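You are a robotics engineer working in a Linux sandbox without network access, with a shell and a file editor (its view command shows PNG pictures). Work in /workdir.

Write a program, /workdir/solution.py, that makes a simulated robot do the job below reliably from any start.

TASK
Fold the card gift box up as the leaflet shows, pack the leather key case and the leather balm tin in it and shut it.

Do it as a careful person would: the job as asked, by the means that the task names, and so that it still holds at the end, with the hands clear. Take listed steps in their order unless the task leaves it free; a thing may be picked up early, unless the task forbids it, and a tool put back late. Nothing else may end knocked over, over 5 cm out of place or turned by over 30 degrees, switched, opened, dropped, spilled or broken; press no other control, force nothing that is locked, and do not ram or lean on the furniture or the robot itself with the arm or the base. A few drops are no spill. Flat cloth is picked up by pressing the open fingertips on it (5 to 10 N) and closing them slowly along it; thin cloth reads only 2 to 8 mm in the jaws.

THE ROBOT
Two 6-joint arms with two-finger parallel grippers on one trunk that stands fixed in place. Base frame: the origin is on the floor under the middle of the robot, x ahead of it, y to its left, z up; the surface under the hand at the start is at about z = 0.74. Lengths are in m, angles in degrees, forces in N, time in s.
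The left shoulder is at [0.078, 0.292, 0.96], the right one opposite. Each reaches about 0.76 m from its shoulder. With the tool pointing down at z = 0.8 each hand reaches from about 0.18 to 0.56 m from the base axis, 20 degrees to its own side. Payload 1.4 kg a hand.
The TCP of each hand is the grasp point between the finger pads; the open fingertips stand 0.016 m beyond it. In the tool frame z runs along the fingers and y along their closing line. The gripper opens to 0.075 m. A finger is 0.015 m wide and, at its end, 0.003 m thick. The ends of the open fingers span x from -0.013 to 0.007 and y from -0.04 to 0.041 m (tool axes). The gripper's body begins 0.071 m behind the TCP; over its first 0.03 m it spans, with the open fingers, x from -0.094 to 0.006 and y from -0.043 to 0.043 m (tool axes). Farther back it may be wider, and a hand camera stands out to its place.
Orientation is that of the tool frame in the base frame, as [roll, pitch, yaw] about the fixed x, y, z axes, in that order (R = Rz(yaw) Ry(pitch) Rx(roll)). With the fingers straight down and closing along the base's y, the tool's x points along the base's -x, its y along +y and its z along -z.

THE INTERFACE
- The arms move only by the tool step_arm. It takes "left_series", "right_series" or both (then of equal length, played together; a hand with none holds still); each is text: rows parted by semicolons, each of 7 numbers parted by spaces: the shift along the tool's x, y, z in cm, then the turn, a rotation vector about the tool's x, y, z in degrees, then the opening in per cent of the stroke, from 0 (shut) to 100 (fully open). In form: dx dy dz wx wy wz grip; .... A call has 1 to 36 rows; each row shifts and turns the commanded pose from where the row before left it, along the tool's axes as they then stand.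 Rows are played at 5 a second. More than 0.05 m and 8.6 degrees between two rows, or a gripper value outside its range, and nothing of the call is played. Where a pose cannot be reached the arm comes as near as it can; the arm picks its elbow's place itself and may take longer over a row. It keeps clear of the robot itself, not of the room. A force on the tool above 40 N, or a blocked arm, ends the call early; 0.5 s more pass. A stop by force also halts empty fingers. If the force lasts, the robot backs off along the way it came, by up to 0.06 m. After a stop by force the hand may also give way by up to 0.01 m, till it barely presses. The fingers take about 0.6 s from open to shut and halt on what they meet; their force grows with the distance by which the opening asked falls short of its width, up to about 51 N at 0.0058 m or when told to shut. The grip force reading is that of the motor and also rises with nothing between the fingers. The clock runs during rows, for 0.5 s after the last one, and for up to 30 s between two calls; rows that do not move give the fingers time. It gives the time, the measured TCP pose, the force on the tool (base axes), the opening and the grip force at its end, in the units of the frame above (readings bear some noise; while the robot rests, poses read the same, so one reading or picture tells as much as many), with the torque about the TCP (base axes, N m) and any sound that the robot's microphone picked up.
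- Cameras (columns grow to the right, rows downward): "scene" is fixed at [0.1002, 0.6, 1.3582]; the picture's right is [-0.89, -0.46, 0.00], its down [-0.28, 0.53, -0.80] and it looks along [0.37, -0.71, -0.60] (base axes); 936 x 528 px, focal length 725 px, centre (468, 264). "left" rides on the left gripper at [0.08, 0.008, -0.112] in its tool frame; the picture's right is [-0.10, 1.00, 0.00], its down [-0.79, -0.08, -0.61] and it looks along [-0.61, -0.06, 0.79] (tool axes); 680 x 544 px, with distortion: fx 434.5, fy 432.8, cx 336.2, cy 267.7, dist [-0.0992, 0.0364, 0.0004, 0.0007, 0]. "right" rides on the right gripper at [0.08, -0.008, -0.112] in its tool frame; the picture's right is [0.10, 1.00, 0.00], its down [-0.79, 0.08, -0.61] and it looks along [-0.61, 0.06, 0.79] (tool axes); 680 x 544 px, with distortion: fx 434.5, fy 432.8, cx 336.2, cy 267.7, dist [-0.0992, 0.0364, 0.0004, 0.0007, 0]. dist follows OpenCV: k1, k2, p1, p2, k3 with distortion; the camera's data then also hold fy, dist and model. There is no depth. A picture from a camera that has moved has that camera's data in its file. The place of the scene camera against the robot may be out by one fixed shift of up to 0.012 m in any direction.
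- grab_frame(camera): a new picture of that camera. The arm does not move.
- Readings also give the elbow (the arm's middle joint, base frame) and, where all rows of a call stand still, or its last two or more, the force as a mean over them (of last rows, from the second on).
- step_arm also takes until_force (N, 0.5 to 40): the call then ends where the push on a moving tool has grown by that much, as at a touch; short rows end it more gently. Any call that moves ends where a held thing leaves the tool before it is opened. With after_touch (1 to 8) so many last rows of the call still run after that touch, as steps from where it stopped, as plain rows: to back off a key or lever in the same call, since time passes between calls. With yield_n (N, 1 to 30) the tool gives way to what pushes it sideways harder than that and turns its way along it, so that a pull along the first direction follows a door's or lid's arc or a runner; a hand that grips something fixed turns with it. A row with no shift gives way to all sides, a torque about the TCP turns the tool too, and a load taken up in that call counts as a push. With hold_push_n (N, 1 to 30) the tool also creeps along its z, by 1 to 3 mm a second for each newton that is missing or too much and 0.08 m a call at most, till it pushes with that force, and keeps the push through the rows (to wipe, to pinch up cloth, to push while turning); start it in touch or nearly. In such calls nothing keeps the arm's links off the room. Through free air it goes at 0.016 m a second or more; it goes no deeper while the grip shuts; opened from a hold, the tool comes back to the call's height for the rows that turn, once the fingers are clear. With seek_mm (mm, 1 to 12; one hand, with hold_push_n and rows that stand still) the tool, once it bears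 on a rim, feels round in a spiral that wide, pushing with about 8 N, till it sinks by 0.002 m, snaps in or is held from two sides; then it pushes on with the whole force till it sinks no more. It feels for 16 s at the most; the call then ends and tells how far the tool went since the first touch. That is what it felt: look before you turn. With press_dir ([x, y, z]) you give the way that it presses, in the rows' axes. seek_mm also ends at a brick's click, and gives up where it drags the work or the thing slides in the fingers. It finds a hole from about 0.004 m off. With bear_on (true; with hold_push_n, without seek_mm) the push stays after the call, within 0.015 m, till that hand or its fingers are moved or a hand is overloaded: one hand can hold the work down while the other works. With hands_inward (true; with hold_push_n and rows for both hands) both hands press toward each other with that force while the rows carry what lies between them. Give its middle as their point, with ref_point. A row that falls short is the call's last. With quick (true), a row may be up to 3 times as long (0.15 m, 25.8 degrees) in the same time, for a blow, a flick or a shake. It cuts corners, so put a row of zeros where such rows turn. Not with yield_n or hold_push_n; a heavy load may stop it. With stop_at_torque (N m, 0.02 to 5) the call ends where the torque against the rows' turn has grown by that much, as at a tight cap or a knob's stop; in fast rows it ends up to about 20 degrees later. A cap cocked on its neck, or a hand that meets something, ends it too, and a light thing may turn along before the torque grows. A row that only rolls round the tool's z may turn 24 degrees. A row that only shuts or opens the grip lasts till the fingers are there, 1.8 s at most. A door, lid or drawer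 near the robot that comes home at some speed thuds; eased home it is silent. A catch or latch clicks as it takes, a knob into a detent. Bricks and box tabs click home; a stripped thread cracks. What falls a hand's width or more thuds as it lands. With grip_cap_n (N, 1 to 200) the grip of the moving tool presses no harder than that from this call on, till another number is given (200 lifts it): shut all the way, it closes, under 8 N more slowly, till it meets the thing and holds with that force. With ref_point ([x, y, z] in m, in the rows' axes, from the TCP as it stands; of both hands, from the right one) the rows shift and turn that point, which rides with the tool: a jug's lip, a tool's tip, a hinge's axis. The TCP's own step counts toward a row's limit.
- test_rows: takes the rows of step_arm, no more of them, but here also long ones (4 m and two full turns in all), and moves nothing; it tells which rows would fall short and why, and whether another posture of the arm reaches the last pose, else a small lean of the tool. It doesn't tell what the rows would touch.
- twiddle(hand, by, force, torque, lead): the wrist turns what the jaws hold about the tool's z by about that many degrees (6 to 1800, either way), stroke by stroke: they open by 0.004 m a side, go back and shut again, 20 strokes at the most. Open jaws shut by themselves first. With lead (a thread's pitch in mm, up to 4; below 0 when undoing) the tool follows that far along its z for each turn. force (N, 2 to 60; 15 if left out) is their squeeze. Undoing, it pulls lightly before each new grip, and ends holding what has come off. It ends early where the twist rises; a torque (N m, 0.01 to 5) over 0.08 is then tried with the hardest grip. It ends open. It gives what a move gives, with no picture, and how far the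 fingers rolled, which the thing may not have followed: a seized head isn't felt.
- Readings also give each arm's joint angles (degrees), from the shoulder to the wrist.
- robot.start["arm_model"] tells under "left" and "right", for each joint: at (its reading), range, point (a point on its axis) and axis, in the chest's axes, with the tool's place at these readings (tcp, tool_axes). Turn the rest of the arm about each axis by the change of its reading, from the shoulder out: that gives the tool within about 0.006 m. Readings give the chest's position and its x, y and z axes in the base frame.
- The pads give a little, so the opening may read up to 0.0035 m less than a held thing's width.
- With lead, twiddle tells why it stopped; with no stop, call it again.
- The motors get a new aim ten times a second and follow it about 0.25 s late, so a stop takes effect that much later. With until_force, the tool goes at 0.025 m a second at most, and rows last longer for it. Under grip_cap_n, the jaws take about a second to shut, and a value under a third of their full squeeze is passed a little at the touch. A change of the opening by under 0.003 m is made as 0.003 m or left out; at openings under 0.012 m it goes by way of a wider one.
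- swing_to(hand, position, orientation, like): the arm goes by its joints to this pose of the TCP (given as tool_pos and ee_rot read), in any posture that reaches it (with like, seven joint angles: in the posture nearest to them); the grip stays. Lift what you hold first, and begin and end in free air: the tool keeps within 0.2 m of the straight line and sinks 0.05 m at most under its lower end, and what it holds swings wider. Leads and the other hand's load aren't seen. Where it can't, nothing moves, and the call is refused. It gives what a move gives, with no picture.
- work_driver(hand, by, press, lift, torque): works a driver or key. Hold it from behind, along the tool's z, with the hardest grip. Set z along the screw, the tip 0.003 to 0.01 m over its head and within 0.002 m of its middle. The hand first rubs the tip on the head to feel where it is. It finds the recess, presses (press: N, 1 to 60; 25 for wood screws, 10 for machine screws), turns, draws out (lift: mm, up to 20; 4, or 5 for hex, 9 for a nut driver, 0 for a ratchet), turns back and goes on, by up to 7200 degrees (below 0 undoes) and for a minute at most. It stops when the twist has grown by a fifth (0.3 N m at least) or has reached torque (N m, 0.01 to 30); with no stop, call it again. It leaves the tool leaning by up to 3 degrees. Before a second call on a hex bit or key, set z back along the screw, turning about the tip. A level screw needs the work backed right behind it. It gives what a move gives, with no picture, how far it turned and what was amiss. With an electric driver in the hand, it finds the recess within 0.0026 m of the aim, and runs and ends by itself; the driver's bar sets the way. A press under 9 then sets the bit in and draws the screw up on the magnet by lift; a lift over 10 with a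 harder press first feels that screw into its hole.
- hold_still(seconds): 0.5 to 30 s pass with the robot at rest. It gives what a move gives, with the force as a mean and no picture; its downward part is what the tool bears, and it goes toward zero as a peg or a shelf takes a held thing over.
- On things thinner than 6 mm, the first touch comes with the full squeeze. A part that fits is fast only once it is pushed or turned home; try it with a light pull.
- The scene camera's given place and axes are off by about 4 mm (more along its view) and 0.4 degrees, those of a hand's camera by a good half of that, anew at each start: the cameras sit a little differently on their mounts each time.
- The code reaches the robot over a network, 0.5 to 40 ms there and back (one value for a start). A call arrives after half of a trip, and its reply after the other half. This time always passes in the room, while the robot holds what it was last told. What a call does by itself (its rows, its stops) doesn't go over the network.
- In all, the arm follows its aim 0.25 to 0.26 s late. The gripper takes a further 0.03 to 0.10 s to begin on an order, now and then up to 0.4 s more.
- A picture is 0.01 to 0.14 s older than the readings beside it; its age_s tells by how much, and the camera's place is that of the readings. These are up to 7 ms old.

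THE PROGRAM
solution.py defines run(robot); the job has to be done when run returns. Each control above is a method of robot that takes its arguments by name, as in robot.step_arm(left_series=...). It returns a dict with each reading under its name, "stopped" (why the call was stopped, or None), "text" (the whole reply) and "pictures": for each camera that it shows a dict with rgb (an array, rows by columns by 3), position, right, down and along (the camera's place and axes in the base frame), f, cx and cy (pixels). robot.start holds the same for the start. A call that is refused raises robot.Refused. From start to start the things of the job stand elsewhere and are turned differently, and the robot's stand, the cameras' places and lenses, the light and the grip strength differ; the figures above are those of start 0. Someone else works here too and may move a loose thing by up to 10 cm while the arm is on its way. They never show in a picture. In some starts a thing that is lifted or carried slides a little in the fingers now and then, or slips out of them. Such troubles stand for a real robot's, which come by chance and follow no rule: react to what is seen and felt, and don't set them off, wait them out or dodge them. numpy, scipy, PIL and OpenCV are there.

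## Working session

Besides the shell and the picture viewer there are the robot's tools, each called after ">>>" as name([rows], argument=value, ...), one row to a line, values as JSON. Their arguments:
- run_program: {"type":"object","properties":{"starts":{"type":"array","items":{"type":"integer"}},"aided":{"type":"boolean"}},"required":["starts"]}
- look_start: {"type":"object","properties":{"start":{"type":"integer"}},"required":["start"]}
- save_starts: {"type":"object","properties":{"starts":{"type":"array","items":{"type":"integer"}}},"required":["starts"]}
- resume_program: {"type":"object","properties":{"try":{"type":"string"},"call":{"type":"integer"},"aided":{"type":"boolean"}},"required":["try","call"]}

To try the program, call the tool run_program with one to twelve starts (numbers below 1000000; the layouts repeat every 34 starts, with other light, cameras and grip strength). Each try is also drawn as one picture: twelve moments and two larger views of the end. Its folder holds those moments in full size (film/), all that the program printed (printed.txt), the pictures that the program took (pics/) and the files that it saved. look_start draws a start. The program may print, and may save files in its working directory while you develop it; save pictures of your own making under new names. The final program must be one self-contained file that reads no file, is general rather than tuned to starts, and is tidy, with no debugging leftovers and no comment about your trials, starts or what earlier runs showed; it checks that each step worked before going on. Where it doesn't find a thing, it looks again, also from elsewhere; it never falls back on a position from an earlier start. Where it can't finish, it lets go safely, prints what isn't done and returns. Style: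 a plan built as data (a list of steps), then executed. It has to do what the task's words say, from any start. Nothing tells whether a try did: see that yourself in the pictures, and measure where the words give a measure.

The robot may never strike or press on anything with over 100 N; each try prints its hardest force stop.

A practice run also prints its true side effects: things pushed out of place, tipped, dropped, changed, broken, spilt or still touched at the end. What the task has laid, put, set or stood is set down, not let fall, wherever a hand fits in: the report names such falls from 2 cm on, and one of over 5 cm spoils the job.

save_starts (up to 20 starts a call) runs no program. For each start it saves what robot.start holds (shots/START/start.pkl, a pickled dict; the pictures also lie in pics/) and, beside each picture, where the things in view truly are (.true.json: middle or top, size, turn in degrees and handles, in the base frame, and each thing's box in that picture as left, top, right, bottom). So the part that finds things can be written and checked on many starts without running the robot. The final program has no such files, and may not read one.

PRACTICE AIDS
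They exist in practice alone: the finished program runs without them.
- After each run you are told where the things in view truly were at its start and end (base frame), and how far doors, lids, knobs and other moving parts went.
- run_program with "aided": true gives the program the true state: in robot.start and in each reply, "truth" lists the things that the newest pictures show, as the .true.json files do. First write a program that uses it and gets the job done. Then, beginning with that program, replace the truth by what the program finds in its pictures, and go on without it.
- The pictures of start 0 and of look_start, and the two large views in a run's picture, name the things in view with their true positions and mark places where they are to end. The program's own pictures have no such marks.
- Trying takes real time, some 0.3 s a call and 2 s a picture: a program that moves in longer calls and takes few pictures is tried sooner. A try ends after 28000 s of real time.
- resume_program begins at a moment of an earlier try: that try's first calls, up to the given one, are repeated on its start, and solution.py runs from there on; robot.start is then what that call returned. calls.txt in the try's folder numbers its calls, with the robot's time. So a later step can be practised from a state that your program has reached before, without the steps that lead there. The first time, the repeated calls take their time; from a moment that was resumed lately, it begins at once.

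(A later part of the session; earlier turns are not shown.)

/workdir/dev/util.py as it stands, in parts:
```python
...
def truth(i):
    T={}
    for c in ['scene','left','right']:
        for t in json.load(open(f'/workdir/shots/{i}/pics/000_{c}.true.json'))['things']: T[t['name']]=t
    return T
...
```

```bash
cd /workdir && cat src/f_job.py
```

```text
# ---------------------------------------------------------------- the workplace

PLATE = (np.array([-100, -470, 850]), np.array([130, 470, 895]))      # under the robot's shoulders
LEAFLET_LEAN = 30.0
FAR_SEARCH, NEAR_SEARCH = (50, 40, 30, 20, 12, 8, 5, 3, 3), (20, 12, 8, 5, 3, 3)


def fit_flaws(arms, sights, place):
    """Finds the arms' flaws and the blank's place from the hand cameras' fits to the flat blank."""
    def placed(x):
        return place @ shift(x[-3], x[-2]) @ turn(Z, x[-1])

    def misses(x):
        parts = []
        for arm, q, bend, camera, whiten in sights:
            flaws = x[15 * arms.index(arm):][:15]
            parts.append(whiten @ untwist(inv(placed(x) @ camera) @ arm.pose_at(q, bend, flaws) @ arm.mount(flaws)))
        return np.r_[np.ravel(parts), x / np.r_[np.tile(FLAW_SPREAD, len(arms)), PLACE_SPREAD]]

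    x = np.zeros(15 * len(arms) + 3)
    miss = misses(x)
    slopes = np.array([(misses(step) - miss) / 1e-3 for step in np.eye(len(x)) * 1e-3]).T
    for round_ in range(6):
        weight = np.ones(len(miss)) if round_ < 2 else 1 / np.sqrt(1 + (miss / 2.5)**2)
        x = x - np.linalg.lstsq(slopes * weight[:, None], miss * weight, rcond=None)[0]
        miss = misses(x)
    for i, arm in enumerate(arms):
        arm.flaws = x[15 * i:][:15]
    return placed(x), np.sqrt(np.mean(miss[:-len(x)]**2))


PLACE_SPREAD = np.array([15, 15, 3.0])


def between_arms(left, right):
    """How much room is left between the arms, with the hands at these poses."""
    clouds = []
    for side, T in (('left', left), ('right', right)):
        parts = arm_parts(side, T, 20)
        clouds.append([np.vstack(parts[:2]), np.vstack([filled(part) for part in parts[2:6]]),
                       np.vstack([filled(part) for part in parts[6:]])])
    needed = ((15, 20, 40), (20, 25, 45), (40, 45, 45))
    return min(cKDTree(ours).query(theirs)[0].min() - needed[i][k]
               for i, ours in enumerate(clouds[0]) for k, theirs in enumerate(clouds[1]))


class Bench:
    """The robot at its table, with what it knows of the things on it."""

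    def __init__(self, robot):
        self.rig = Rig(robot)
        self.left, self.right = self.rig.left, self.rig.right
        self.box = None
        self.leaflet_x, self.table_x = None, None

    def other(self, arm):
        return self.right if arm is self.left else self.left

    def room(self, arm, T, gap=STROKE):
        """How much room, in mm or degrees, a pose leaves to the arm's limits, the robot, the table and the leaflet."""
        margin = arm.joints_for(T)[1]
        if margin < 0:
            return margin
        parts = arm_parts(arm.side, T, gap)
        points = np.vstack([filled(part) for part in parts[2:6]] + parts[:2] + parts[7:])
        plate = norm(np.maximum(np.maximum(PLATE[0] - points, points - PLATE[1]), 0), axis=1).min() - 20
        leaflet = ((self.leaflet_x - points[:, 0]) * cos(LEAFLET_LEAN)
                   + (points[:, 2] - TABLE) * sin(LEAFLET_LEAN)).min() - 10
        return min(2 * margin, plate, leaflet, np.vstack(parts[2:])[:, 2].min() - TABLE - 6)

    def choose(self, arm, options, poses_for, beside=(), enough=12.0):
        """The first option whose poses leave enough room, else the one that leaves the most.

        beside lists poses that the other hand takes meanwhile.
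        """
        best, most = None, -np.inf
        for option in options:
            least = np.inf
            for T in poses_for(option):
                least = min(least, self.room(arm, T))
                for U in beside:
                    if least > most:
                        least = min(least, between_arms(*((T, U) if arm is self.left else (U, T))))
                if least <= most:
                    break
            if least > most:
                best, most = option, least
            if most >= enough:
                break
        if most < 0:
            raise Failure('the %s hand cannot reach there' % arm.side)
        return best

    def park(self, *arms):
        self.rig.play(*[self.travel(arm, hand_pose((230, 450 * SIGN[arm.side], 950), 180 + 40 * SIGN[arm.side]))
                        for arm in arms])

    def over(self, arm, T, height):
        """The pose lifted to a height above the table, and drawn in or out as far as the reach asks."""
        rise = max(TABLE + height - T[2, 3], 0)
        inward = unit((shoulder(arm.side) - T[:3, 3]) * (1, 1, 0))
        poses = [pose(rise * (Z + share * inward)) @ T for share in (0, 0.15, -0.15, 0.3, -0.3, 0.5)]
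        return max(poses, key=lambda U: min(self.room(arm, U), 10))

    def travel(self, arm, T, gap=None, height=100.0):
        """A way that rises, swings over what stands on the table and comes down on T."""
        way = Way(arm)
        way.to(self.over(arm, way.last.pose, height), push=(0, 0, 0))
        return way.swing(self.over(arm, T, height), gap).to(T)

    def view(self, arm):
        view = View(self.rig.picture(arm.side), arm.pose @ arm.mount())
        own = hand_parts(arm.side, arm.gap)[:3] + [block((9,), (-62, 62), (-105, -80))]
        view.hide([carry(arm.pose, part) for part in own], 12)
        other = self.other(arm)
        view.hide(arm_parts(other.side, other.pose, other.gap), 15)
        return view

    def survey_poses(self, arm, count=8):
        """Poses as unlike as can be from which the hand's camera sees the blank."""
        rng, middle, found = np.random.default_rng(1), carry(self.box.place, (0, 30, 0)), []
        home = bearing(*(shoulder(arm.side) - middle)[:2])
        for _ in range(1500):
            T = hand_pose((0, 0, 0), home + rng.uniform(-110, 110), rng.uniform(-30, 35), rng.uniform(-35, 35))
            sight = carry(T, (0, 0, 0)) + T[:3, :3] @ (-0.4, 0, 0.92)
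            if sight[2] > -0.55:
                continue
            T = shift(z=TABLE + rng.uniform(85, 140)) @ T
            eye = (T @ lens_mount(arm.side))[:3, 3]
            spot = eye + sight * (TABLE - eye[2]) / sight[2]
            T = shift(*(middle - spot)[:2] + rng.uniform(-60, 60, 2)) @ T
            if self.room(arm, T) > 25:
                found.append(T)
            if len(found) == 50:
                break
        if len(found) < count:
            raise Failure('the %s hand cannot look at the blank' % arm.side)
        joints = np.array([arm.joints_for(T)[0] for T in found])
        scaled, picks = joints / joints.std(0), [int(joints[:, 5].argmin())]
        while len(picks) < count:
            picks.append(int(norm(scaled[:, None] - scaled[picks], axis=2).min(1).argmax()))
        return [found[i] for i in sorted(picks, key=lambda i: joints[i, 5])]

    def calibrate(self):
        """Looks at the flat blank from many sides, to learn where the hands truly are."""
        sights, model_doubt = [], np.diag([0.5] * 3 + [0.1] * 3)**2
        for arm in (self.left, self.right):
            pictures = []
            for T in self.survey_poses(arm):
                self.rig.play(Way(arm).swing(T, STROKE).wait(2))
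                view = self.view(arm)
                pictures.append(view.rgb)
                fit = fit_box(view, self.box, (0.01, 0.01), (15, 5), {}, FAR_SEARCH)
                if fit.share > 0.7:
                    whiten = inv(np.linalg.cholesky(fit.scatter[3:9, 3:9] + model_doubt))
                    sights.append((arm, arm.q, arm.bend, inv(self.box.place) @ fit.camera, whiten))
            view.rgb = np.percentile(pictures, 85, axis=0)
            lens = lens_offset(view, arm.side, arm.gap)
            arm.lens = np.zeros(3) if lens is None else lens
            self.park(arm)
        place, self.calibration_miss = fit_flaws([self.left, self.right], sights, self.box.place)
        self.box = Box(place)
        for arm in (self.left, self.right):
            arm.aim = arm.aim._replace(pose=arm.pose_at(arm.goal))

    def look(self, arm, creases=None, spread=(8, 3)):
        """Finds the box, and the named creases within their spreads, in a hand's picture."""
        fit = fit_box(self.view(arm), self.box, spread, (0.7, 0.2), creases or {}, FAR_SEARCH[2:])
        self.box = fit.box
        return fit
```

```bash
cd /workdir && cat src/g_fold.py src/z_dev.py dev/x1.py dev/mk.sh dev/last.sh
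```

```text
# ---------------------------------------------------------------- the job

KEPT = 0.595            # a crease keeps this share of the angle at which it is held
SQUEEZE = 200           # the grip cap that sets no limit
THINGS = {'key case': (100.0, 48.0, 20.0), 'balm tin': (52.0, 52.0, 21.0)}


def length_of(name):
    """How far a panel stands out from its crease."""
    return 58.3 if name == 'top' else ((np.array(PANELS[name].outline) - PANELS[name].hinge) @ PANELS[name].out).max()


def at_crease(frame, how, roll, out, up):
    """The hand with its fingers across a crease, rolled about it; up counts from the card's top."""
    heading, dip, along = how
    return (frame @ shift(along, out, up + CARD / 2 + 5 * sin(abs(dip))) @ turn(X, roll)
            @ hand_pose((0, 0, 0), heading, dip))


def by_faces(frame, how, angle, grip=25.0):
    """The hand that holds a panel by its faces, with the fingertips at grip from the crease."""
    heading, dip, along = how
    return frame @ turn(X, angle - 90) @ hand_pose((along, 0, grip), heading, dip)


def by_top_edge(box, name, how, angle, lift=0.0):
    """The hand that holds an upright ear from above."""
    heading, dip = how
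    frame = box.crease(name)
    up = np.sign(frame[2, 0])
    return frame @ turn(X, angle) @ shift(up * (4 + lift), 40) @ turn(Y, 90 * up) @ hand_pose((0, 0, 0), 90 + heading, dip)


def standing(point, how, lift=0.0):
    """The hand with its shut fingers standing on a point."""
    return hand_pose(point + (lift + 5 * sin(abs(how[1]))) * Z, *how)


def steps(start, end, step):
    return np.linspace(start, end, int(abs(end - start) / step) + 2)[1:]


def places_between(start, goal):
    middle = (0, 50, 0)
    spin, run = wrap(yaw_of(goal) - yaw_of(start)), carry(goal, middle) - carry(start, middle)
    return [pose(run * share) @ turn(Z, spin * share, carry(start, middle)) @ start
            for share in steps(0, 1, 1 / max(norm(run) / 18, abs(spin) / 5, 2))]


class Job(Bench):

    def stances(self, arm, point, dips=(0, 12, 24, 36)):
        home = bearing(*(shoulder(arm.side) - point)[:2])
        return [(home + by, dip) for dip in dips for by in (0, 30, -30, 60, -60, 90, -90)]

    def carry_box(self, arm, goal):
        """Slides the box, which the hand holds, to goal."""
        start, way = self.box.place, Way(arm)
        held = inv(start) @ arm.aim.pose
        for place in places_between(start, goal):
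            way.add(place @ held, push=-1.5 * Z)
        self.rig.play(way.wait(2))
        self.box = Box(goal, self.box.angles)
        note('carried', arm)

    def move_box(self, goal):
        """Takes the box by an upright side and slides it to goal."""
        def poses(option):
            name = 'side+' if option[0] > 0 else 'side-'
            return [by_faces(Box(place).crease(name), option[1:], self.box.angles[name], 32) for place in (self.box.place, goal)]

        options = [(s, heading, dip, 0) for dip in (0, 12, -12, 24) for s in (1, -1) for heading in (0, 180)]
        for arm in (self.left, self.right):
            try:
                option = self.choose(arm, options, poses, enough=25)
                break
            except Failure:
                continue
        self.park(self.other(arm))
        T = poses(option)[0]
        self.rig.play(self.travel(arm, T @ shift(z=-40), 50).to(T, step=14).to(gap=0, rows=4))
        self.carry_box(arm, goal)
        self.rig.play(Way(arm).to(gap=40, push=0 * Z, rows=3).to(arm.aim.pose @ shift(z=-60)))

    def hold(self, arm, spots, beside, force=16.0, dips=(0, 12, 24, 36)):
        """Pins the card to the table with a fingertip, clear of the poses that the other hand will take."""
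        options = [(*carry(self.box.place, (*spot, CARD / 2)), *how) for spot in spots
                   for how in self.stances(arm, carry(self.box.place, (*spot, 0)), dips)]
        chosen = self.choose(arm, options, lambda option: [standing(np.array(option[:3]), option[3:])], beside)
        point, how = np.array(chosen[:3]), chosen[3:]
        self.rig.play(self.travel(arm, standing(point, how, 8), 0))
        self.rig.settle(arm, within=2)
        self.rig.play(Way(arm).to(standing(point, how), rows=2).to(push=-force * Z, rows=3))
        note('holding', arm)

    def crease_grip(self, arm, name, peak, goal=None):
        """How a hand can work a crease: its heading and dip, and the place along the crease."""
        frame, length = self.box.crease(name), length_of(name)
        later = frame if goal is None else Box(goal).crease(name)
        alongs = (0, 25, -25) if name.startswith('side') else (0,)

        def poses(how):
            return [at_crease(frame, how, 0, length - 33, 0), at_crease(frame, how, 44, 20, 20),
                    by_faces(frame, how, 90), by_faces(later, how, 90), by_faces(later, how, peak, 27)]

        return self.choose(arm, [(heading, dip, along) for dip in (10, 0, 20, -10, 30, -20) for along in alongs
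                                 for heading in (0, 180)], poses)

    def prise(self, arm, name, how):
        """Pins the parent with one finger and rolls the panel's edge up with the other."""
        frame, length, angle = self.box.crease(name), length_of(name), self.box.angles[name]
        down, inward = -frame[:3, 2], -frame[:3, 1]
        back = min(STROKE - 8 - length * cos(angle), 20)

        def rolled(roll, gap, back, lift=0.0):
            T = at_crease(frame, how, roll, -back + (gap / 2 + 1) * cos(roll), (gap / 2 + 1) * sin(roll) + lift)
            pinned = carry(frame, (how[2], -back + 12 * (roll < 0), 0)) - T[:3, 3]
            push = 22 * down + 3 * inward
            return T, np.r_[push, np.cross(pinned, push)]

        self.rig.play(Way(arm).to(rolled(-2.3, STROKE, back, 25)[0], STROKE).to(rolled(-2.3, STROKE, back, 6)[0], step=8))
        self.rig.settle(arm)
        T, push = rolled(-2.3, STROKE, back)
        self.rig.play(Way(arm).to(T, step=4).to(push=push, rows=3).wait(2))
        T, push = rolled(-2.3, back + length * cos(angle), back)
        self.rig.play(Way(arm).to(T, 0, push, rows=3).wait(3), grip_cap_n=13)
        note('pinched', arm)
        way, first = Way(arm), np.clip(arm.gap - length * cos(angle), 3, 25)
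        for share in steps(0, 1, 0.14):
            bent, back = angle + (58 - angle) * share, first * (1 - share) + 1
            out, up = back + length * cos(bent), length * sin(bent)
            roll, gap = min(bearing(out, up), 44), np.hypot(out, up) - 1
            T, push = rolled(roll, gap, back)
            way.add(T, gap - 3 - 9 * share, push)
        slipped = self.rig.play(way.wait(8), grip_cap_n=24)
        note('prised', arm)
        if slipped:
            return None
        way = Way(arm)
        for roll in steps(roll, 0, 7):
            T, push = rolled(roll, STROKE - 10, 1)
            way.add(T, STROKE - 10, push * 0.6)
        self.rig.play(way.wait(1), grip_cap_n=SQUEEZE)
        note('unrolled', arm)
        return self.stand_up(arm, name, how, 22.0)

    def stand_up(self, arm, name, how, angle):
        """With one finger in the crease, shuts the fingers on a raised panel, which stands it upright.

        Returns how far from the crease they then hold it.
        """
        frame, length = self.box.crease(name), length_of(name)
        depth, way = length * sin(angle), Way(arm)
        for bent in steps(angle - 5, 90, 6):
            climbed = max(length - depth / sin(min(bent, max(angle, 50))), 0)
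            gap = (length - climbed) * cos(bent)
            way.add(at_crease(frame, how, 0, climbed * cos(bent) + gap / 2, climbed * sin(bent)), max(gap - 5, 0),
                    -10 * frame[:3, 2])
        self.rig.play(way.to(gap=0, rows=2).to(push=-3 * frame[:3, 2], rows=2))
        note('gripped', arm)
        if not 1.0 < arm.gap < 6.5:
            return None
        grip = np.clip(carry(inv(frame), arm.pose[:3, 3])[2], 6, length - 8)
        self.rig.play(Way(arm).to(by_faces(frame, how, 90, grip), rows=2))
        self.box.angles[name] = 90.0
        return grip

    def overbend(self, arm, name, how, grip, peak):
        """Holds a panel so far over that it springs back to where it is wanted."""
        frame, rest = self.box.crease(name), KEPT * peak
        way = Way(arm)
        for bent in steps(90, peak + 4, 6):
            way.add(by_faces(frame, how, bent, grip), push=-6 * frame[:3, 2])
        self.rig.play(way.wait(2))
        note('bent', arm)
        self.rig.rest(5)
        way = Way(arm)
        for bent in steps(peak + 4, rest, 6):
            way.add(by_faces(frame, how, bent, grip), push=-2 * frame[:3, 2])
        self.rig.play(way.wait(1).to(gap=40, push=(0, 0, 0), rows=3).to(by_faces(frame, how, rest, 85)))
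        self.box.angles[name] = rest
        note('released', arm)

    def ear_grip(self, arm, name):
        def poses(how):
            return [by_top_edge(self.box, name, how, angle) for angle in (0, 50, 100, 155)]

        how = self.choose(arm, [(heading, dip) for dip in (0, 10, -10, 20, -20, 30) for heading in (0, 180)], poses)
        return how, poses(how)

    def turn_ear(self, arm, name, how, peak=152.0):
        angle, rest = self.box.angles[name], KEPT * peak
        self.rig.play(self.travel(arm, by_top_edge(self.box, name, how, angle, 45), 36))
        self.rig.settle(arm)
        self.rig.play(Way(arm).to(by_top_edge(self.box, name, how, angle), step=12).to(gap=0, rows=4))
        note('ear', arm)
        way = Way(arm)
        for bent in steps(angle, peak, 8):
            way.add(by_top_edge(self.box, name, how, bent))
        self.rig.play(way.wait(2))
        note('turned', arm)
        self.rig.rest(5)
        way = Way(arm)
        for bent in steps(peak, rest, 8):
            way.add(by_top_edge(self.box, name, how, bent))
        self.rig.play(way.to(gap=30, rows=3).to(by_top_edge(self.box, name, how, rest, 70), step=15))
        self.box.angles[name] = rest
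        note('released', arm)

    def thing_grips(self, name):
        yaw = yaw_of(self.things[name])
        askew = (0, 15, -15, 25, -25) if name == 'key case' else (0, 30, -30, 60, -60, 90)
        return [(yaw + flip + by, dip, roll) for dip in (0, 15, -15, 30, -25, 40) for roll in (0, 8, -8)
                for by in askew for flip in (0, 180)]

    def put_aside(self, name, goal):
        """Takes a thing between the fingers and slides it over the table."""
        arm, start = self.left, self.things[name]

        def at(place, how, lift=0.0):
            heading, dip, roll = how
            return (pose(place[:3, 3]) @ turn(Z, wrap(yaw_of(place) - yaw_of(start)))
                    @ hand_pose((0, 0, 5 + 5 * sin(abs(dip)) + 35 * sin(abs(roll)) + lift), heading, dip, roll))

        how = self.choose(arm, self.thing_grips(name), lambda how: [at(start, how), at(goal, how)])
        self.rig.play(self.travel(arm, at(start, how, 35), STROKE))
        self.rig.settle(arm, within=1.5)
        self.rig.play(Way(arm).to(at(start, how), step=10).to(gap=0, rows=6), grip_cap_n=20)
        note('took', arm)
        self.rig.play(Way(arm).to(at(goal, how), step=20).wait(2))
        self.rig.play(Way(arm).to(gap=STROKE, rows=3).by(50 * Z), grip_cap_n=SQUEEZE)
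        self.things[name] = goal


# ================================================================ development only
import pickle, sys, os, time, traceback
np.set_printoptions(precision=1, suppress=True, linewidth=200)
LOG=open('log.txt','w')
def log(*a): print(*a,file=LOG,flush=True)
TRUE={'front':'front wall','top':'wall top','inner':'inner wall','back':'back wall','lid':'lid','flap':'lid flap'}
for _k,_w in(('+','right'),('-','left')): TRUE.update({'side'+_k:_w+' side','front ear'+_k:_w+' front ear','back ear'+_k:_w+' back ear','wing'+_k:_w+' lid wing'})
SHORT={n:(''.join(w[0] for w in n.split())+n[-1] if ' ' in n else n[0]+n[-1] if n[-1] in '+-' else n[:2]) for n in TRUE}
class Spy:
    def __init__(s,robot):
        s.robot=robot;s.calls=0;s.truth={};s.start=robot.start;s.Refused=robot.Refused;s.take(robot.start);s.stamp=time.time();s.t=0
    def take(s,r):
        if 'truth' in r:
            s.fresh={t['name'].replace('card gift box ',''):t for t in r['truth']};s.truth.update(s.fresh)
        s.t=r.get('t',getattr(s,'t',0))
    def __getattr__(s,n):
        def f(**k):
            r=getattr(s.robot,n)(**k);s.calls+=1;s.take(r)
            if n=='step_arm':
                if r['stopped']: log('   STOP',s.calls,r['stopped'])
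                for line in r['text'].split('\n'):
                    if any(w in line.lower() for w in('click','thud','sound','short','crack','left the')): log('   TEXT',s.calls,line[:200])
            return r
        return f
def true_box(spy):
    T=spy.truth;b=T['card gift box'];P=[np.array(b['centre'][:2])*1000];Q=[(0,0)];ang=[b['yaw']]
    for n in('side+','side-','front','back'):
        t=spy.fresh.get(TRUE[n])
        if t: P.append(np.array(t['pivot'][:2])*1000);Q.append(PANELS[n].hinge)
    P,Q=np.array(P),np.array(Q,float);p,q=P-P.mean(0),Q-Q.mean(0)
    yaw=bearing((p*q).sum()+3000*cos(b['yaw']),(q[:,0]*p[:,1]-q[:,1]*p[:,0]).sum()+3000*sin(b['yaw']))
    c=P.mean(0)-turn(Z,yaw)[:2,:2]@Q.mean(0)
    return Box(box_at(*c,yaw),{n:T[t]['now'] for n,t in TRUE.items() if t in T})
def show(box,names=None): return '%.1f %.1f %.1f '%(*box.place[:2,3],yaw_of(box.place)%360)+' '.join('%s=%.0f'%(SHORT[n],a) for n,a in box.angles.items() if abs(a)>0.7 and(names is None or n in names))
def note(tag,*arms):
    spy=JOB.rig.robot;t=true_box(spy) if spy.truth else JOB.box;B=inv(t.place);b=spy.truth.get('card gift box',{})
    log(' ',spy.calls,tag,*['%s tip%s aim%s F%s g%.1f'%(a.side[0],carry(B,a.pose[:3,3]),carry(B,a.aim.pose[:3,3]),B[:3,:3]@a.force,a.gap) for a in arms],'|',show(t),'tilt%s'%b['tilt'] if b.get('tilt') else '')
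class Dev(Job):
    use_truth=True
    def view(self,arm):
        v=Job.view(self,arm);spy=self.rig.robot
        if spy.truth:
            os.makedirs('views',exist_ok=True);t=true_box(spy)
            pickle.dump(dict(view={k:x for k,x in v.__dict__.items() if k!='light'},true=(t.place,t.angles),prior=(self.box.place,dict(self.box.angles)) if self.box else None,fresh=list(spy.fresh)),open('views/%03d.pkl'%spy.calls,'wb'))
        return v
    def look(self,arm,creases=None,**k):
        fit=Job.look(self,arm,creases,**k);spy=self.rig.robot
        log(' ',spy.calls,'look',arm.side[0],'%.2f'%fit.share,show(self.box,creases or()),*(['| true',show(true_box(spy),creases or())] if spy.truth else []))
        if self.use_truth: self.box=true_box(spy)
        return fit
    def choose(self,arm,options,poses_for,beside=(),quiet=False,**k):
        o=Job.choose(self,arm,options,poses_for,beside,**k)
        if not quiet: log('   chose',arm.side[0],np.round(o,0),'room %.0f'%min(self.room(arm,T) for T in poses_for(o)),*['apart %.0f'%min(between_arms(*((T,U) if arm is self.left else(U,T))) for T in poses_for(o) for U in beside)][:1] if len(beside) else [])
        return o
    def true_things(self):
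        T=self.rig.robot.truth;self.things={n:on_table(*np.array(T['leather '+n]['centre'][:2])*1000,T['leather '+n]['yaw']) for n in THINGS}
def save(tag):
    spy=JOB.rig.robot;JOB.rig.robot=None
    def plain(o):
        if isinstance(o,Arm): return('ARM',o.side)
        if isinstance(o,Box): return('BOX',o.place,o.angles)
        return o
    d=dict(arms={s:dict(a.__dict__,aim=tuple(a.aim)) for s,a in JOB.rig.arms.items()},job={k:plain(v) for k,v in JOB.__dict__.items() if k!='rig'},calls=spy.calls,truth=spy.truth)
    pickle.dump(d,open('state_%d.pkl'%spy.calls,'wb'));JOB.rig.robot=spy;log('SAVED',tag,spy.calls,'t=%.0f'%spy.t)
def begin(robot,run_dir=None,call=None):
    global JOB
    spy=Spy(robot);JOB=Dev(spy)
    if run_dir:
        d=pickle.load(open('/workdir/runs/%s/state_%d.pkl'%(run_dir,call),'rb'))
        for s,a in d['arms'].items(): JOB.rig.arms[s].__dict__.update(a,aim=Aim(*a['aim']))
        for k,v in d['job'].items():
            if isinstance(v,tuple) and len(v) and isinstance(v[0],str): v=JOB.rig.arms[v[1]] if v[0]=='ARM' else Box(v[1],v[2]) if v[0]=='BOX' else v
            setattr(JOB,k,v)
        spy.calls=d['calls'];spy.truth=d['truth']|spy.truth
        if not hasattr(spy,'fresh'): spy.fresh={}
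    return JOB
def run(robot):
    try: experiment(robot)
    except Exception: log(traceback.format_exc())
def crease(j,arm,name,peak,goal=None):
    how=j.crease_grip(arm,name,peak+4,goal)
    for _ in range(4):
        j.rig.play(j.travel(arm,at_crease(j.box.crease(name),how,0,15,75),STROKE).wait(1),grip_cap_n=SQUEEZE);j.look(arm,{name:20})
        grip=j.prise(arm,name,how)
        if grip: break
    if goal is not None: j.carry_box(arm,goal)
    j.overbend(arm,name,how,grip,peak);j.look(arm,{name:15})
def ears(j,arm,kind,spots):
    G={n:j.ear_grip(arm,n) for n in(kind+'+',kind+'-')}
    j.rig.play(j.travel(arm,by_top_edge(j.box,kind+'+',G[kind+'+'][0],40,70),STROKE).wait(1));j.look(arm,{'side+':5,'side-':5},spread=(15,5))
    j.hold(j.other(arm),spots,[T for _,P in G.values() for T in P])
    for n in G:
        j.turn_ear(arm,n,G[n][0]);j.rig.play(Way(arm).wait(2,STROKE));j.look(arm,{n:15,'side+':5,'side-':5})
def experiment(robot):
    j=begin(robot,'019_start9',37);L,R=j.left,j.right;j.table_x=250;j.true_things()
    j.put_aside('balm tin',on_table(360,380,yaw_of(j.things['balm tin'])));j.put_aside('key case',on_table(460,370,yaw_of(j.things['key case'])))
    j.park(L);save('aside')
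    crease(j,R,'side+',146,box_at(400,-20,150));crease(j,R,'side-',146)
    save('sides')
    j.move_box(box_at(400,50,175));j.park(R)
    ears(j,L,'front ear',[(0,180),(0,225),(0,140)]);save('front ears')
    j.move_box(box_at(400,-50,190));j.park(L)
    ears(j,R,'back ear',[(0,-150),(0,-165)]);save('back ears')
#!/bin/bash
cd /workdir; cat src/[a-y]_*.py src/z_dev.py "$@" > solution.py; python3 -m py_compile solution.py
#!/bin/bash
cd /workdir; date; d=$(ls -dt runs/* | head -1); echo $d; cat $d/log.txt; tail -1 $d/calls.txt
```

```bash
cd /workdir && cat dev/fake.py dev/load.py dev/util.py; cat runs/023_start9/log.txt | tail -40; ls runs/023_start9 runs/023_start9/film; ls start0/pics
```

```text
"""Dry run of solution.py with a kinematic stand-in for the robot: finds crashes and unreachable plans."""
import sys,os,pickle,numpy as np
os.makedirs('/tmp/fake',exist_ok=True);os.chdir('/tmp/fake')
G={};exec(compile(open('/workdir/solution.py').read(),'solution.py','exec'),G)
from scipy.spatial.transform import Rotation as Rot
class Fake:
    class Refused(Exception): pass
    def __init__(s,n):
        s.start=pickle.load(open(f'/workdir/shots/{n}/start.pkl','rb'));s.T={k:G['read_pose'](s.start,k)@G['shift'](z=-15) for k in('left','right')};s.g=dict(left=75,right=75);s.t=0
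    def reply(s):
        r=dict(text='',stopped=None,t=s.t)
        for k,T in s.T.items(): r.update({k+'_tool_pos':T[:3,3]/1000,k+'_ee_rot':Rot.from_matrix(T[:3,:3]).as_euler('xyz',degrees=True),k+'_ft_force':[0,0,0],k+'_finger_gap':max(s.g[k],2.5)/1000})
        return r
    def step_arm(s,**k):
        J=G['JOB']
        for side in s.T:
            if side+'_series' in k:
                rows=k[side+'_series'].split(';');assert len(rows)<=36
                s.g[side]=float(rows[-1].split()[6])*.75;a=J.rig.arms[side];s.T[side]=G['link_poses'](side,a.goal)[-1]@G['shift'](z=-15)
        s.t+=len(rows)*.2+.5;return s.reply()
    def hold_still(s,seconds): s.t+=seconds;return s.reply()
    def grab_frame(s,camera): return dict(s.reply(),pictures=s.start['pictures'])
Dev=G['Dev']
def look(self,arm,creases=None,**k): self.rig.robot.calls+=1;return G['Fit'](self.box,None,1.0,None)
Dev.look=look;G['true_box']=lambda spy:G['JOB'].box
play=G['Rig'].play
def checked(self,*ways,**o):
    J=G['JOB'];n=max(len(w.aims) for w in ways);worst=(99,);near=(99,)
    for i in range(n):
        P={a.side:a.aim for a in self.arms.values()};P.update({w.arm.side:w.aims[min(i,len(w.aims)-1)] for w in ways if w.aims})
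        for w in ways: worst=min(worst,(round(J.room(w.arm,P[w.arm.side].pose,P[w.arm.side].gap)),w.arm.side,i,n))
        if np.linalg.norm((P['left'].pose-P['right'].pose)[:3,3])<400: near=min(near,(round(G['between_arms'](P['left'].pose,P['right'].pose)),i,n))
    if worst[0]<3 or near[0]<0: G['log']('   !!',self.robot.calls,sys._getframe(1).f_code.co_name,worst,near)
    return play(self,*ways,**o)
G['Rig'].play=checked
G['run'](Fake(int(sys.argv[1])))
print(''.join(l for l in open('log.txt') if len(sys.argv)>2 or 'tip[' not in l))
import pickle,json,glob,os,sys,time
for _f in sorted(glob.glob('/workdir/src/[a-y]_*.py')): exec(compile(open(_f).read(),_f,'exec'))
np.set_printoptions(precision=2, suppress=True, linewidth=170)
def loadpic(base):
    p=json.load(open(base+'.json')); p['rgb']=cv2.imread(base+'.png')[:,:,::-1].copy(); return p
def overlay(view,box,camera=None,im=None):
    im=view.rgb[...,::-1].copy() if im is None else im
    im[(view.hidden>0)&(cv2.erode(view.hidden,np.ones((3,3),np.uint8))==0)]=(255,0,255)
    e=visible_edges(view,box,view.camera if camera is None else camera)
    for p,b in zip(e.pixels,e.bare): cv2.circle(im,tuple(int(round(v*16)) for v in p),14,(0,255,0) if b else (255,80,0),-1,cv2.LINE_AA,4)
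    return im
import pickle,json,numpy as np,cv2
def load(i): return pickle.load(open(f'/workdir/shots/{i}/start.pkl','rb'))
def truth(i):
    T={}
    for c in ['scene','left','right']:
        for t in json.load(open(f'/workdir/shots/{i}/pics/000_{c}.true.json'))['things']: T[t['name']]=t
    return T
def loadpic(base):
    p=json.load(open(base+'.json')); p['rgb']=cv2.imread(base+'.png')[:,:,::-1].copy(); return p
def proj(p,X):
    X=np.asarray(X,float)-np.array(p['position'])
    x=X@np.array(p['right']);y=X@np.array(p['down']);z=X@np.array(p['along'])
    x=x/z;y=y/z
    if 'dist' in p:
        k1,k2,p1,p2,k3=p['dist'];r=x*x+y*y;s=1+k1*r+k2*r*r+k3*r**3
        x,y=x*s+2*p1*x*y+p2*(r+2*x*x),y*s+p1*(r+2*y*y)+2*p2*x*y
    return np.stack([p['f']*x+p['cx'],p.get('fy',p['f'])*y+p['cy']],-1)
  73 pinched r tip[-100.6    0.    -3. ] aim[-102.6   -0.5    1. ] F[-2.8 -0.2 18.6] g64.0 | 406.6 -24.0 149.7 s+=85 fe+=-9 be+=-10 
  74 prised r tip[-93.2   0.1   9.9] aim[-105.8    0.4   20.8] F[ 0.8  1.2 23.7] g37.1 | 403.0 -22.0 150.2 s+=85 fe+=-9 be+=-10 s-=14 
  75 unrolled r tip[-115.2   -1.2   -0.6] aim[-120.2    0.5    2.4] F[ 1.6  3.  12.6] g64.7 | 403.0 -22.0 150.2 s+=85 fe+=-9 be+=-10 s-=14 
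  76 gripped r tip[-88.   -1.1  38.2] aim[-91.3   0.4  28.7] F[4.  6.4 4.5] g2.3 | 399.6 -20.8 150.7 s+=85 fe+=-9 be+=-10 s-=87 
  78 bent r tip[-54.2  -0.5  22.9] aim[-57.3   0.6  19.1] F[ 1.9  1.3 11. ] g3.5 | 400.6 -20.8 150.9 s+=85 fe+=-9 be+=-10 s-=142 fe-=-9 be-=-9 
  80 released r tip[-89.7   0.9  86.6] aim[-88.4   1.4  84.9] F[-1.1 -2.3 -0.9] g40.2 | 407.0 -23.0 150.2 s+=85 fe+=-9 be+=-10 s-=86 fe-=-11 be-=-11 
  81 look r 0.67 403.1 -18.1 150.5 s-=84 | true 407.0 -23.0 150.2 s-=86
SAVED sides 81 t=175
   chose l [1 0 0 0] room 74
  84 carried l tip[89.5 -2.5 29.1] aim[85.7 -2.5 31.9] F[-1.3  2.  -0.7] g2.0 | 396.0 47.8 174.9 s+=85 fe+=-9 be+=-10 s-=86 fe-=-11 be-=-11 
   chose l [180   0] room 24
   chose l [0 0] room 59
  88 look l 0.99 395.6 48.6 174.6 s+=84 s-=89 | true 396.0 47.8 174.9 s+=85 s-=86
   chose r [ 380. -131.  743. -182.    0.] room 83 apart 14
  91 holding r tip[  0.2 182.1   0.1] aim[  0.3 180.1   1.5] F[-3.3 -2.8 16.4] g0.0 | 396.0 47.9 175.0 s+=85 fe+=-9 be+=-10 s-=86 fe-=-11 be-=-11 
  96 ear l tip[  96.3 -103.6   28.1] aim[  95.6 -103.    29.8] F[0.8 0.4 1.7] g2.0 | 396.0 47.9 175.0 s+=84 fe+=-10 be+=-10 s-=86 fe-=-11 be-=-11 
  97 turned l tip[ 70.7 -28.8  31.5] aim[ 70.6 -28.2  32.1] F[-0.7  0.9 -1.2] g2.0 | 396.0 47.9 175.0 s+=85 fe+=151 be+=-10 s-=86 fe-=-11 be-=-11 
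  99 released l tip[ 56.9 -62.9 104.1] aim[ 55.7 -63.2 103.7] F[-4.4  1.4 -2.2] g30.0 | 396.0 47.9 175.0 s+=85 fe+=89 be+=-10 s-=86 fe-=-11 be-=-11 
  101 look l 0.88 395.1 47.5 174.3 s+=84 fe+=87 s-=89 | true 396.0 47.9 175.0 s+=85 fe+=89 s-=86
  106 ear l tip[ -95.2 -103.2   28.9] aim[ -96.2 -103.    29.8] F[ 0.7 -0.7  0.8] g2.0 | 396.0 48.0 174.8 s+=85 fe+=89 be+=-10 s-=86 fe-=-11 be-=-11 
  107 turned l tip[-66.3 -32.9  31.6] aim[-70.7 -28.4  31.8] F[ 2.7 -2.5  0.4] g2.3 | 395.5 47.6 175.1 s+=85 fe+=89 be+=-10 s-=86 fe-=146 be-=-11 
  109 released l tip[-54.  -64.7 104. ] aim[-55.1 -63.5 103.2] F[ 2.3 -0.9 -1.8] g30.0 | 395.2 47.6 175.1 s+=85 fe+=89 be+=-10 s-=86 fe-=86 be-=-11 
  111 look l 0.84 395.9 50.1 175.1 s+=85 s-=89 fe-=91 | true 395.2 47.6 175.1 s+=85 s-=86 fe-=86
SAVED front ears 111 t=253
   chose l [1 0 0 0] room 75
  114 carried l tip[90.7 -2.8 29.6] aim[88.6  0.3 31.9] F[ 1.9 -7.5  1.2] g2.0 | 399.0 -49.4 190.3 s+=84 fe+=89 be+=-10 s-=86 fe-=86 be-=-11 
   chose r [180   0] room 44
   chose r [0 0] room 40
  118 look r 0.96 398.7 -49.0 190.4 s+=83 s-=89 | true 399.0 -49.4 190.3 s+=84 s-=86
   chose l [372.  98. 743.  87.  24.] room 63 apart 13
  121 holding l tip[   2.5 -153.     0.9] aim[  -0.  -150.     3.5] F[-0.6  4.9 14.7] g0.0 | 399.0 -49.4 190.3 s+=84 fe+=89 be+=-10 s-=86 fe-=86 be-=-11 
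  126 ear r tip[ 96.  103.   29.3] aim[ 96.  103.   29.7] F[-0.3 -0.7  1.8] g2.0 | 399.0 -49.4 190.3 s+=84 fe+=89 be+=-9 s-=86 fe-=86 be-=-11 
  127 turned r tip[69.2 24.2 32.5] aim[70.7 28.2 32.2] F[-3.  -2.7 -1.1] g2.0 | 399.0 -49.4 190.3 fr=-2 in=1 s+=84 fe+=89 be+=152 s-=86 fe-=86 be-=-11 tilt1
  129 released r tip[ 55.8  61.4 104.9] aim[ 56.3  63.2 103.9] F[ 0.7  0.9 -2.5] g30.0 | 399.0 -49.4 190.3 fr=-1 s+=84 fe+=89 be+=89 s-=86 fe-=86 be-=-11 
  131 look r 0.88 398.8 -47.7 190.4 s+=83 be+=90 s-=88 | true 399.0 -49.4 190.3 s+=84 be+=89 s-=86
  134 ear r tip[-96.1 102.1  29.3] aim[-96.7 102.7  29.8] F[-1.5 -0.4  0.9] g2.3 | 399.0 -49.4 190.3 fr=-1 s+=84 fe+=89 be+=89 s-=85 fe-=86 be-=-12 
  135 turned r tip[-67.9  27.3  32.1] aim[-70.2  28.2  31.9] F[2.3 0.5 0. ] g2.0 | 399.0 -49.4 190.3 s+=84 fe+=89 be+=89 s-=85 fe-=86 be-=149 
  137 released r tip[-54.6  62.4 104. ] aim[-54.5  63.2 103.3] F[ 4.2  1.  -1.2] g30.0 | 399.0 -49.4 190.3 s+=84 fe+=89 be+=89 s-=85 fe-=86 be-=87 
  139 look r 0.81 398.9 -49.9 190.1 s+=84 s-=88 be-=88 | true 399.0 -49.4 190.3 s+=84 s-=85 be-=87
SAVED back ears 139 t=330
runs/023_start9:
calls.txt
film
film.png
log.txt
pics
printed.txt
solution.py
state_111.pkl
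state_139.pkl
state_50.pkl
state_81.pkl
views

runs/023_start9/film:
00_67s.png
01_80s.png
02_96s.png
03_119s.png
04_137s.png
05_156s.png
06_175s.png
07_200s.png
08_226s.png
09_272s.png
10_305s.png
11_331s.png
000_left.json
000_left.png
000_right.json
000_right.png
000_scene.json
000_scene.png
```

View /workdir/start0/pics/000_scene.png

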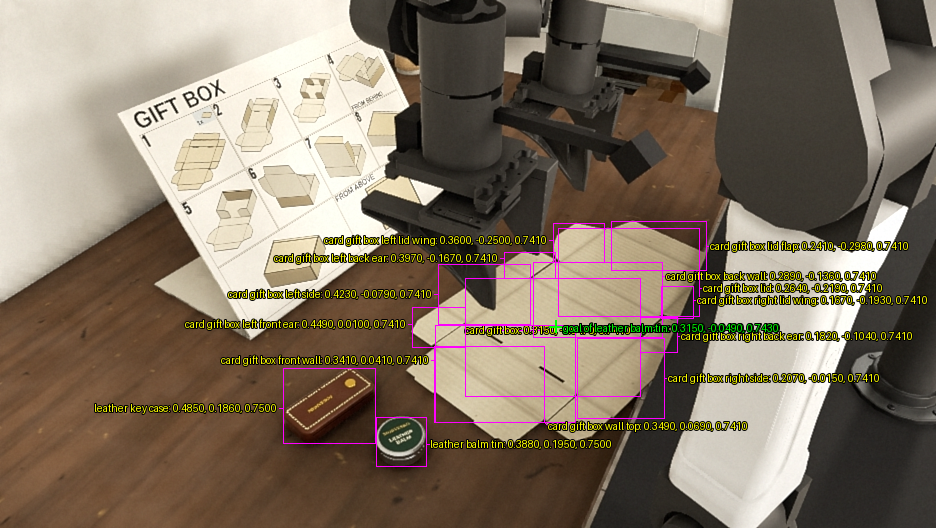

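View /workdir/runs/023_start9/film/11_331s.png

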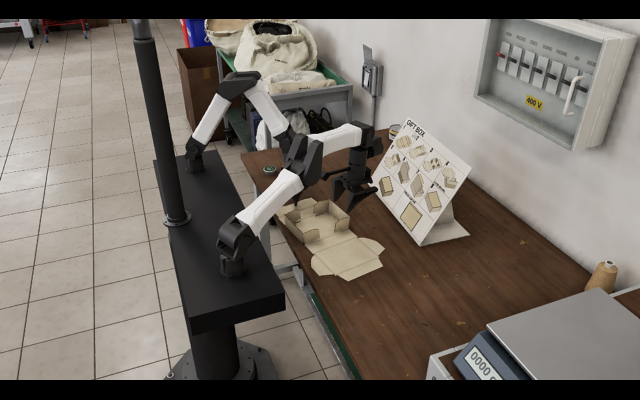

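```bash
cd /workdir && python3 -c "
import sys;sys.path.insert(0,'dev')
from util import *
T=truth(9)
for k,v in T.items():
    if any(w in k for w in ('wall','lid','leather')) or k=='card gift box': print(k,{a:b for a,b in v.items() if a not in('name','box')})
"; ls runs/023_start9/pics tmp pics
```

```text
card gift box {'centre': [0.448, -0.058, 0.741], 'size': [0.173, 0.133, 0.003], 'yaw': 148.0, 'tilt': 0, 'foot_top_z': [0.74, 0.743]}
leather key case {'centre': [0.567, 0.209, 0.75], 'size': [0.1, 0.048, 0.02], 'yaw': -21.0, 'tilt': 0, 'foot_top_z': [0.74, 0.76]}
leather balm tin {'centre': [0.443, 0.249, 0.75], 'size': [0.052, 0.052, 0.021], 'yaw': -82.0, 'tilt': 0, 'foot_top_z': [0.74, 0.761]}
card gift box lid flap {'centre': [0.311, -0.28, 0.741], 'handles': [[0.303, -0.292, 0.741]], 'moves': 'turns', 'axis': [-0.85, 0.53, 0.0], 'pivot': [0.322, -0.263, 0.741], 'now': 0.0, 'shut_open': [90.0, 0.0]}
card gift box left lid wing {'centre': [0.438, -0.266, 0.741], 'handles': [[0.446, -0.285, 0.741]], 'moves': 'turns', 'axis': [-0.53, -0.85, 0.0], 'pivot': [0.424, -0.254, 0.741], 'now': 0.0, 'shut_open': [90.0, 0.0]}
card gift box lid {'centre': [0.354, -0.21, 0.741], 'moves': 'turns', 'axis': [-0.85, 0.53, 0.0], 'pivot': [0.386, -0.158, 0.741], 'now': -0.0, 'shut_open': [90.0, 0.0]}
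card gift box right lid wing {'centre': [0.267, -0.16, 0.741], 'handles': [[0.247, -0.162, 0.741]], 'moves': 'turns', 'axis': [0.53, 0.85, 0.0], 'pivot': [0.284, -0.167, 0.741], 'now': 0.0, 'shut_open': [90.0, 0.0]}
card gift box back wall {'centre': [0.4, -0.136, 0.741], 'moves': 'turns', 'axis': [-0.85, 0.53, 0.0], 'pivot': [0.413, -0.115, 0.741], 'now': -0.0, 'shut_open': [90.0, 0.0]}
pics:

runs/023_start9/pics:
069_right.json
069_right.png
086_right.json
086_right.png
088_right.json
088_right.png
106_right.json
106_right.png
114_left.json
114_left.png
130_left.json
130_left.png
141_left.json
141_left.png
150_right.json
150_right.png
165_right.json
165_right.png
174_right.json
174_right.png

tmp:
a.png
b.png
c.py
c2.py
c3.py
c4.py
c5.py
c6.py
c7.py
f.py
fit.pkl
k.py
leaf.png
leaf.py
mean.npy
ov.py
ov0.png
ov1.png
ov2.png
p.py
rect.py
t.py
t2.py
```

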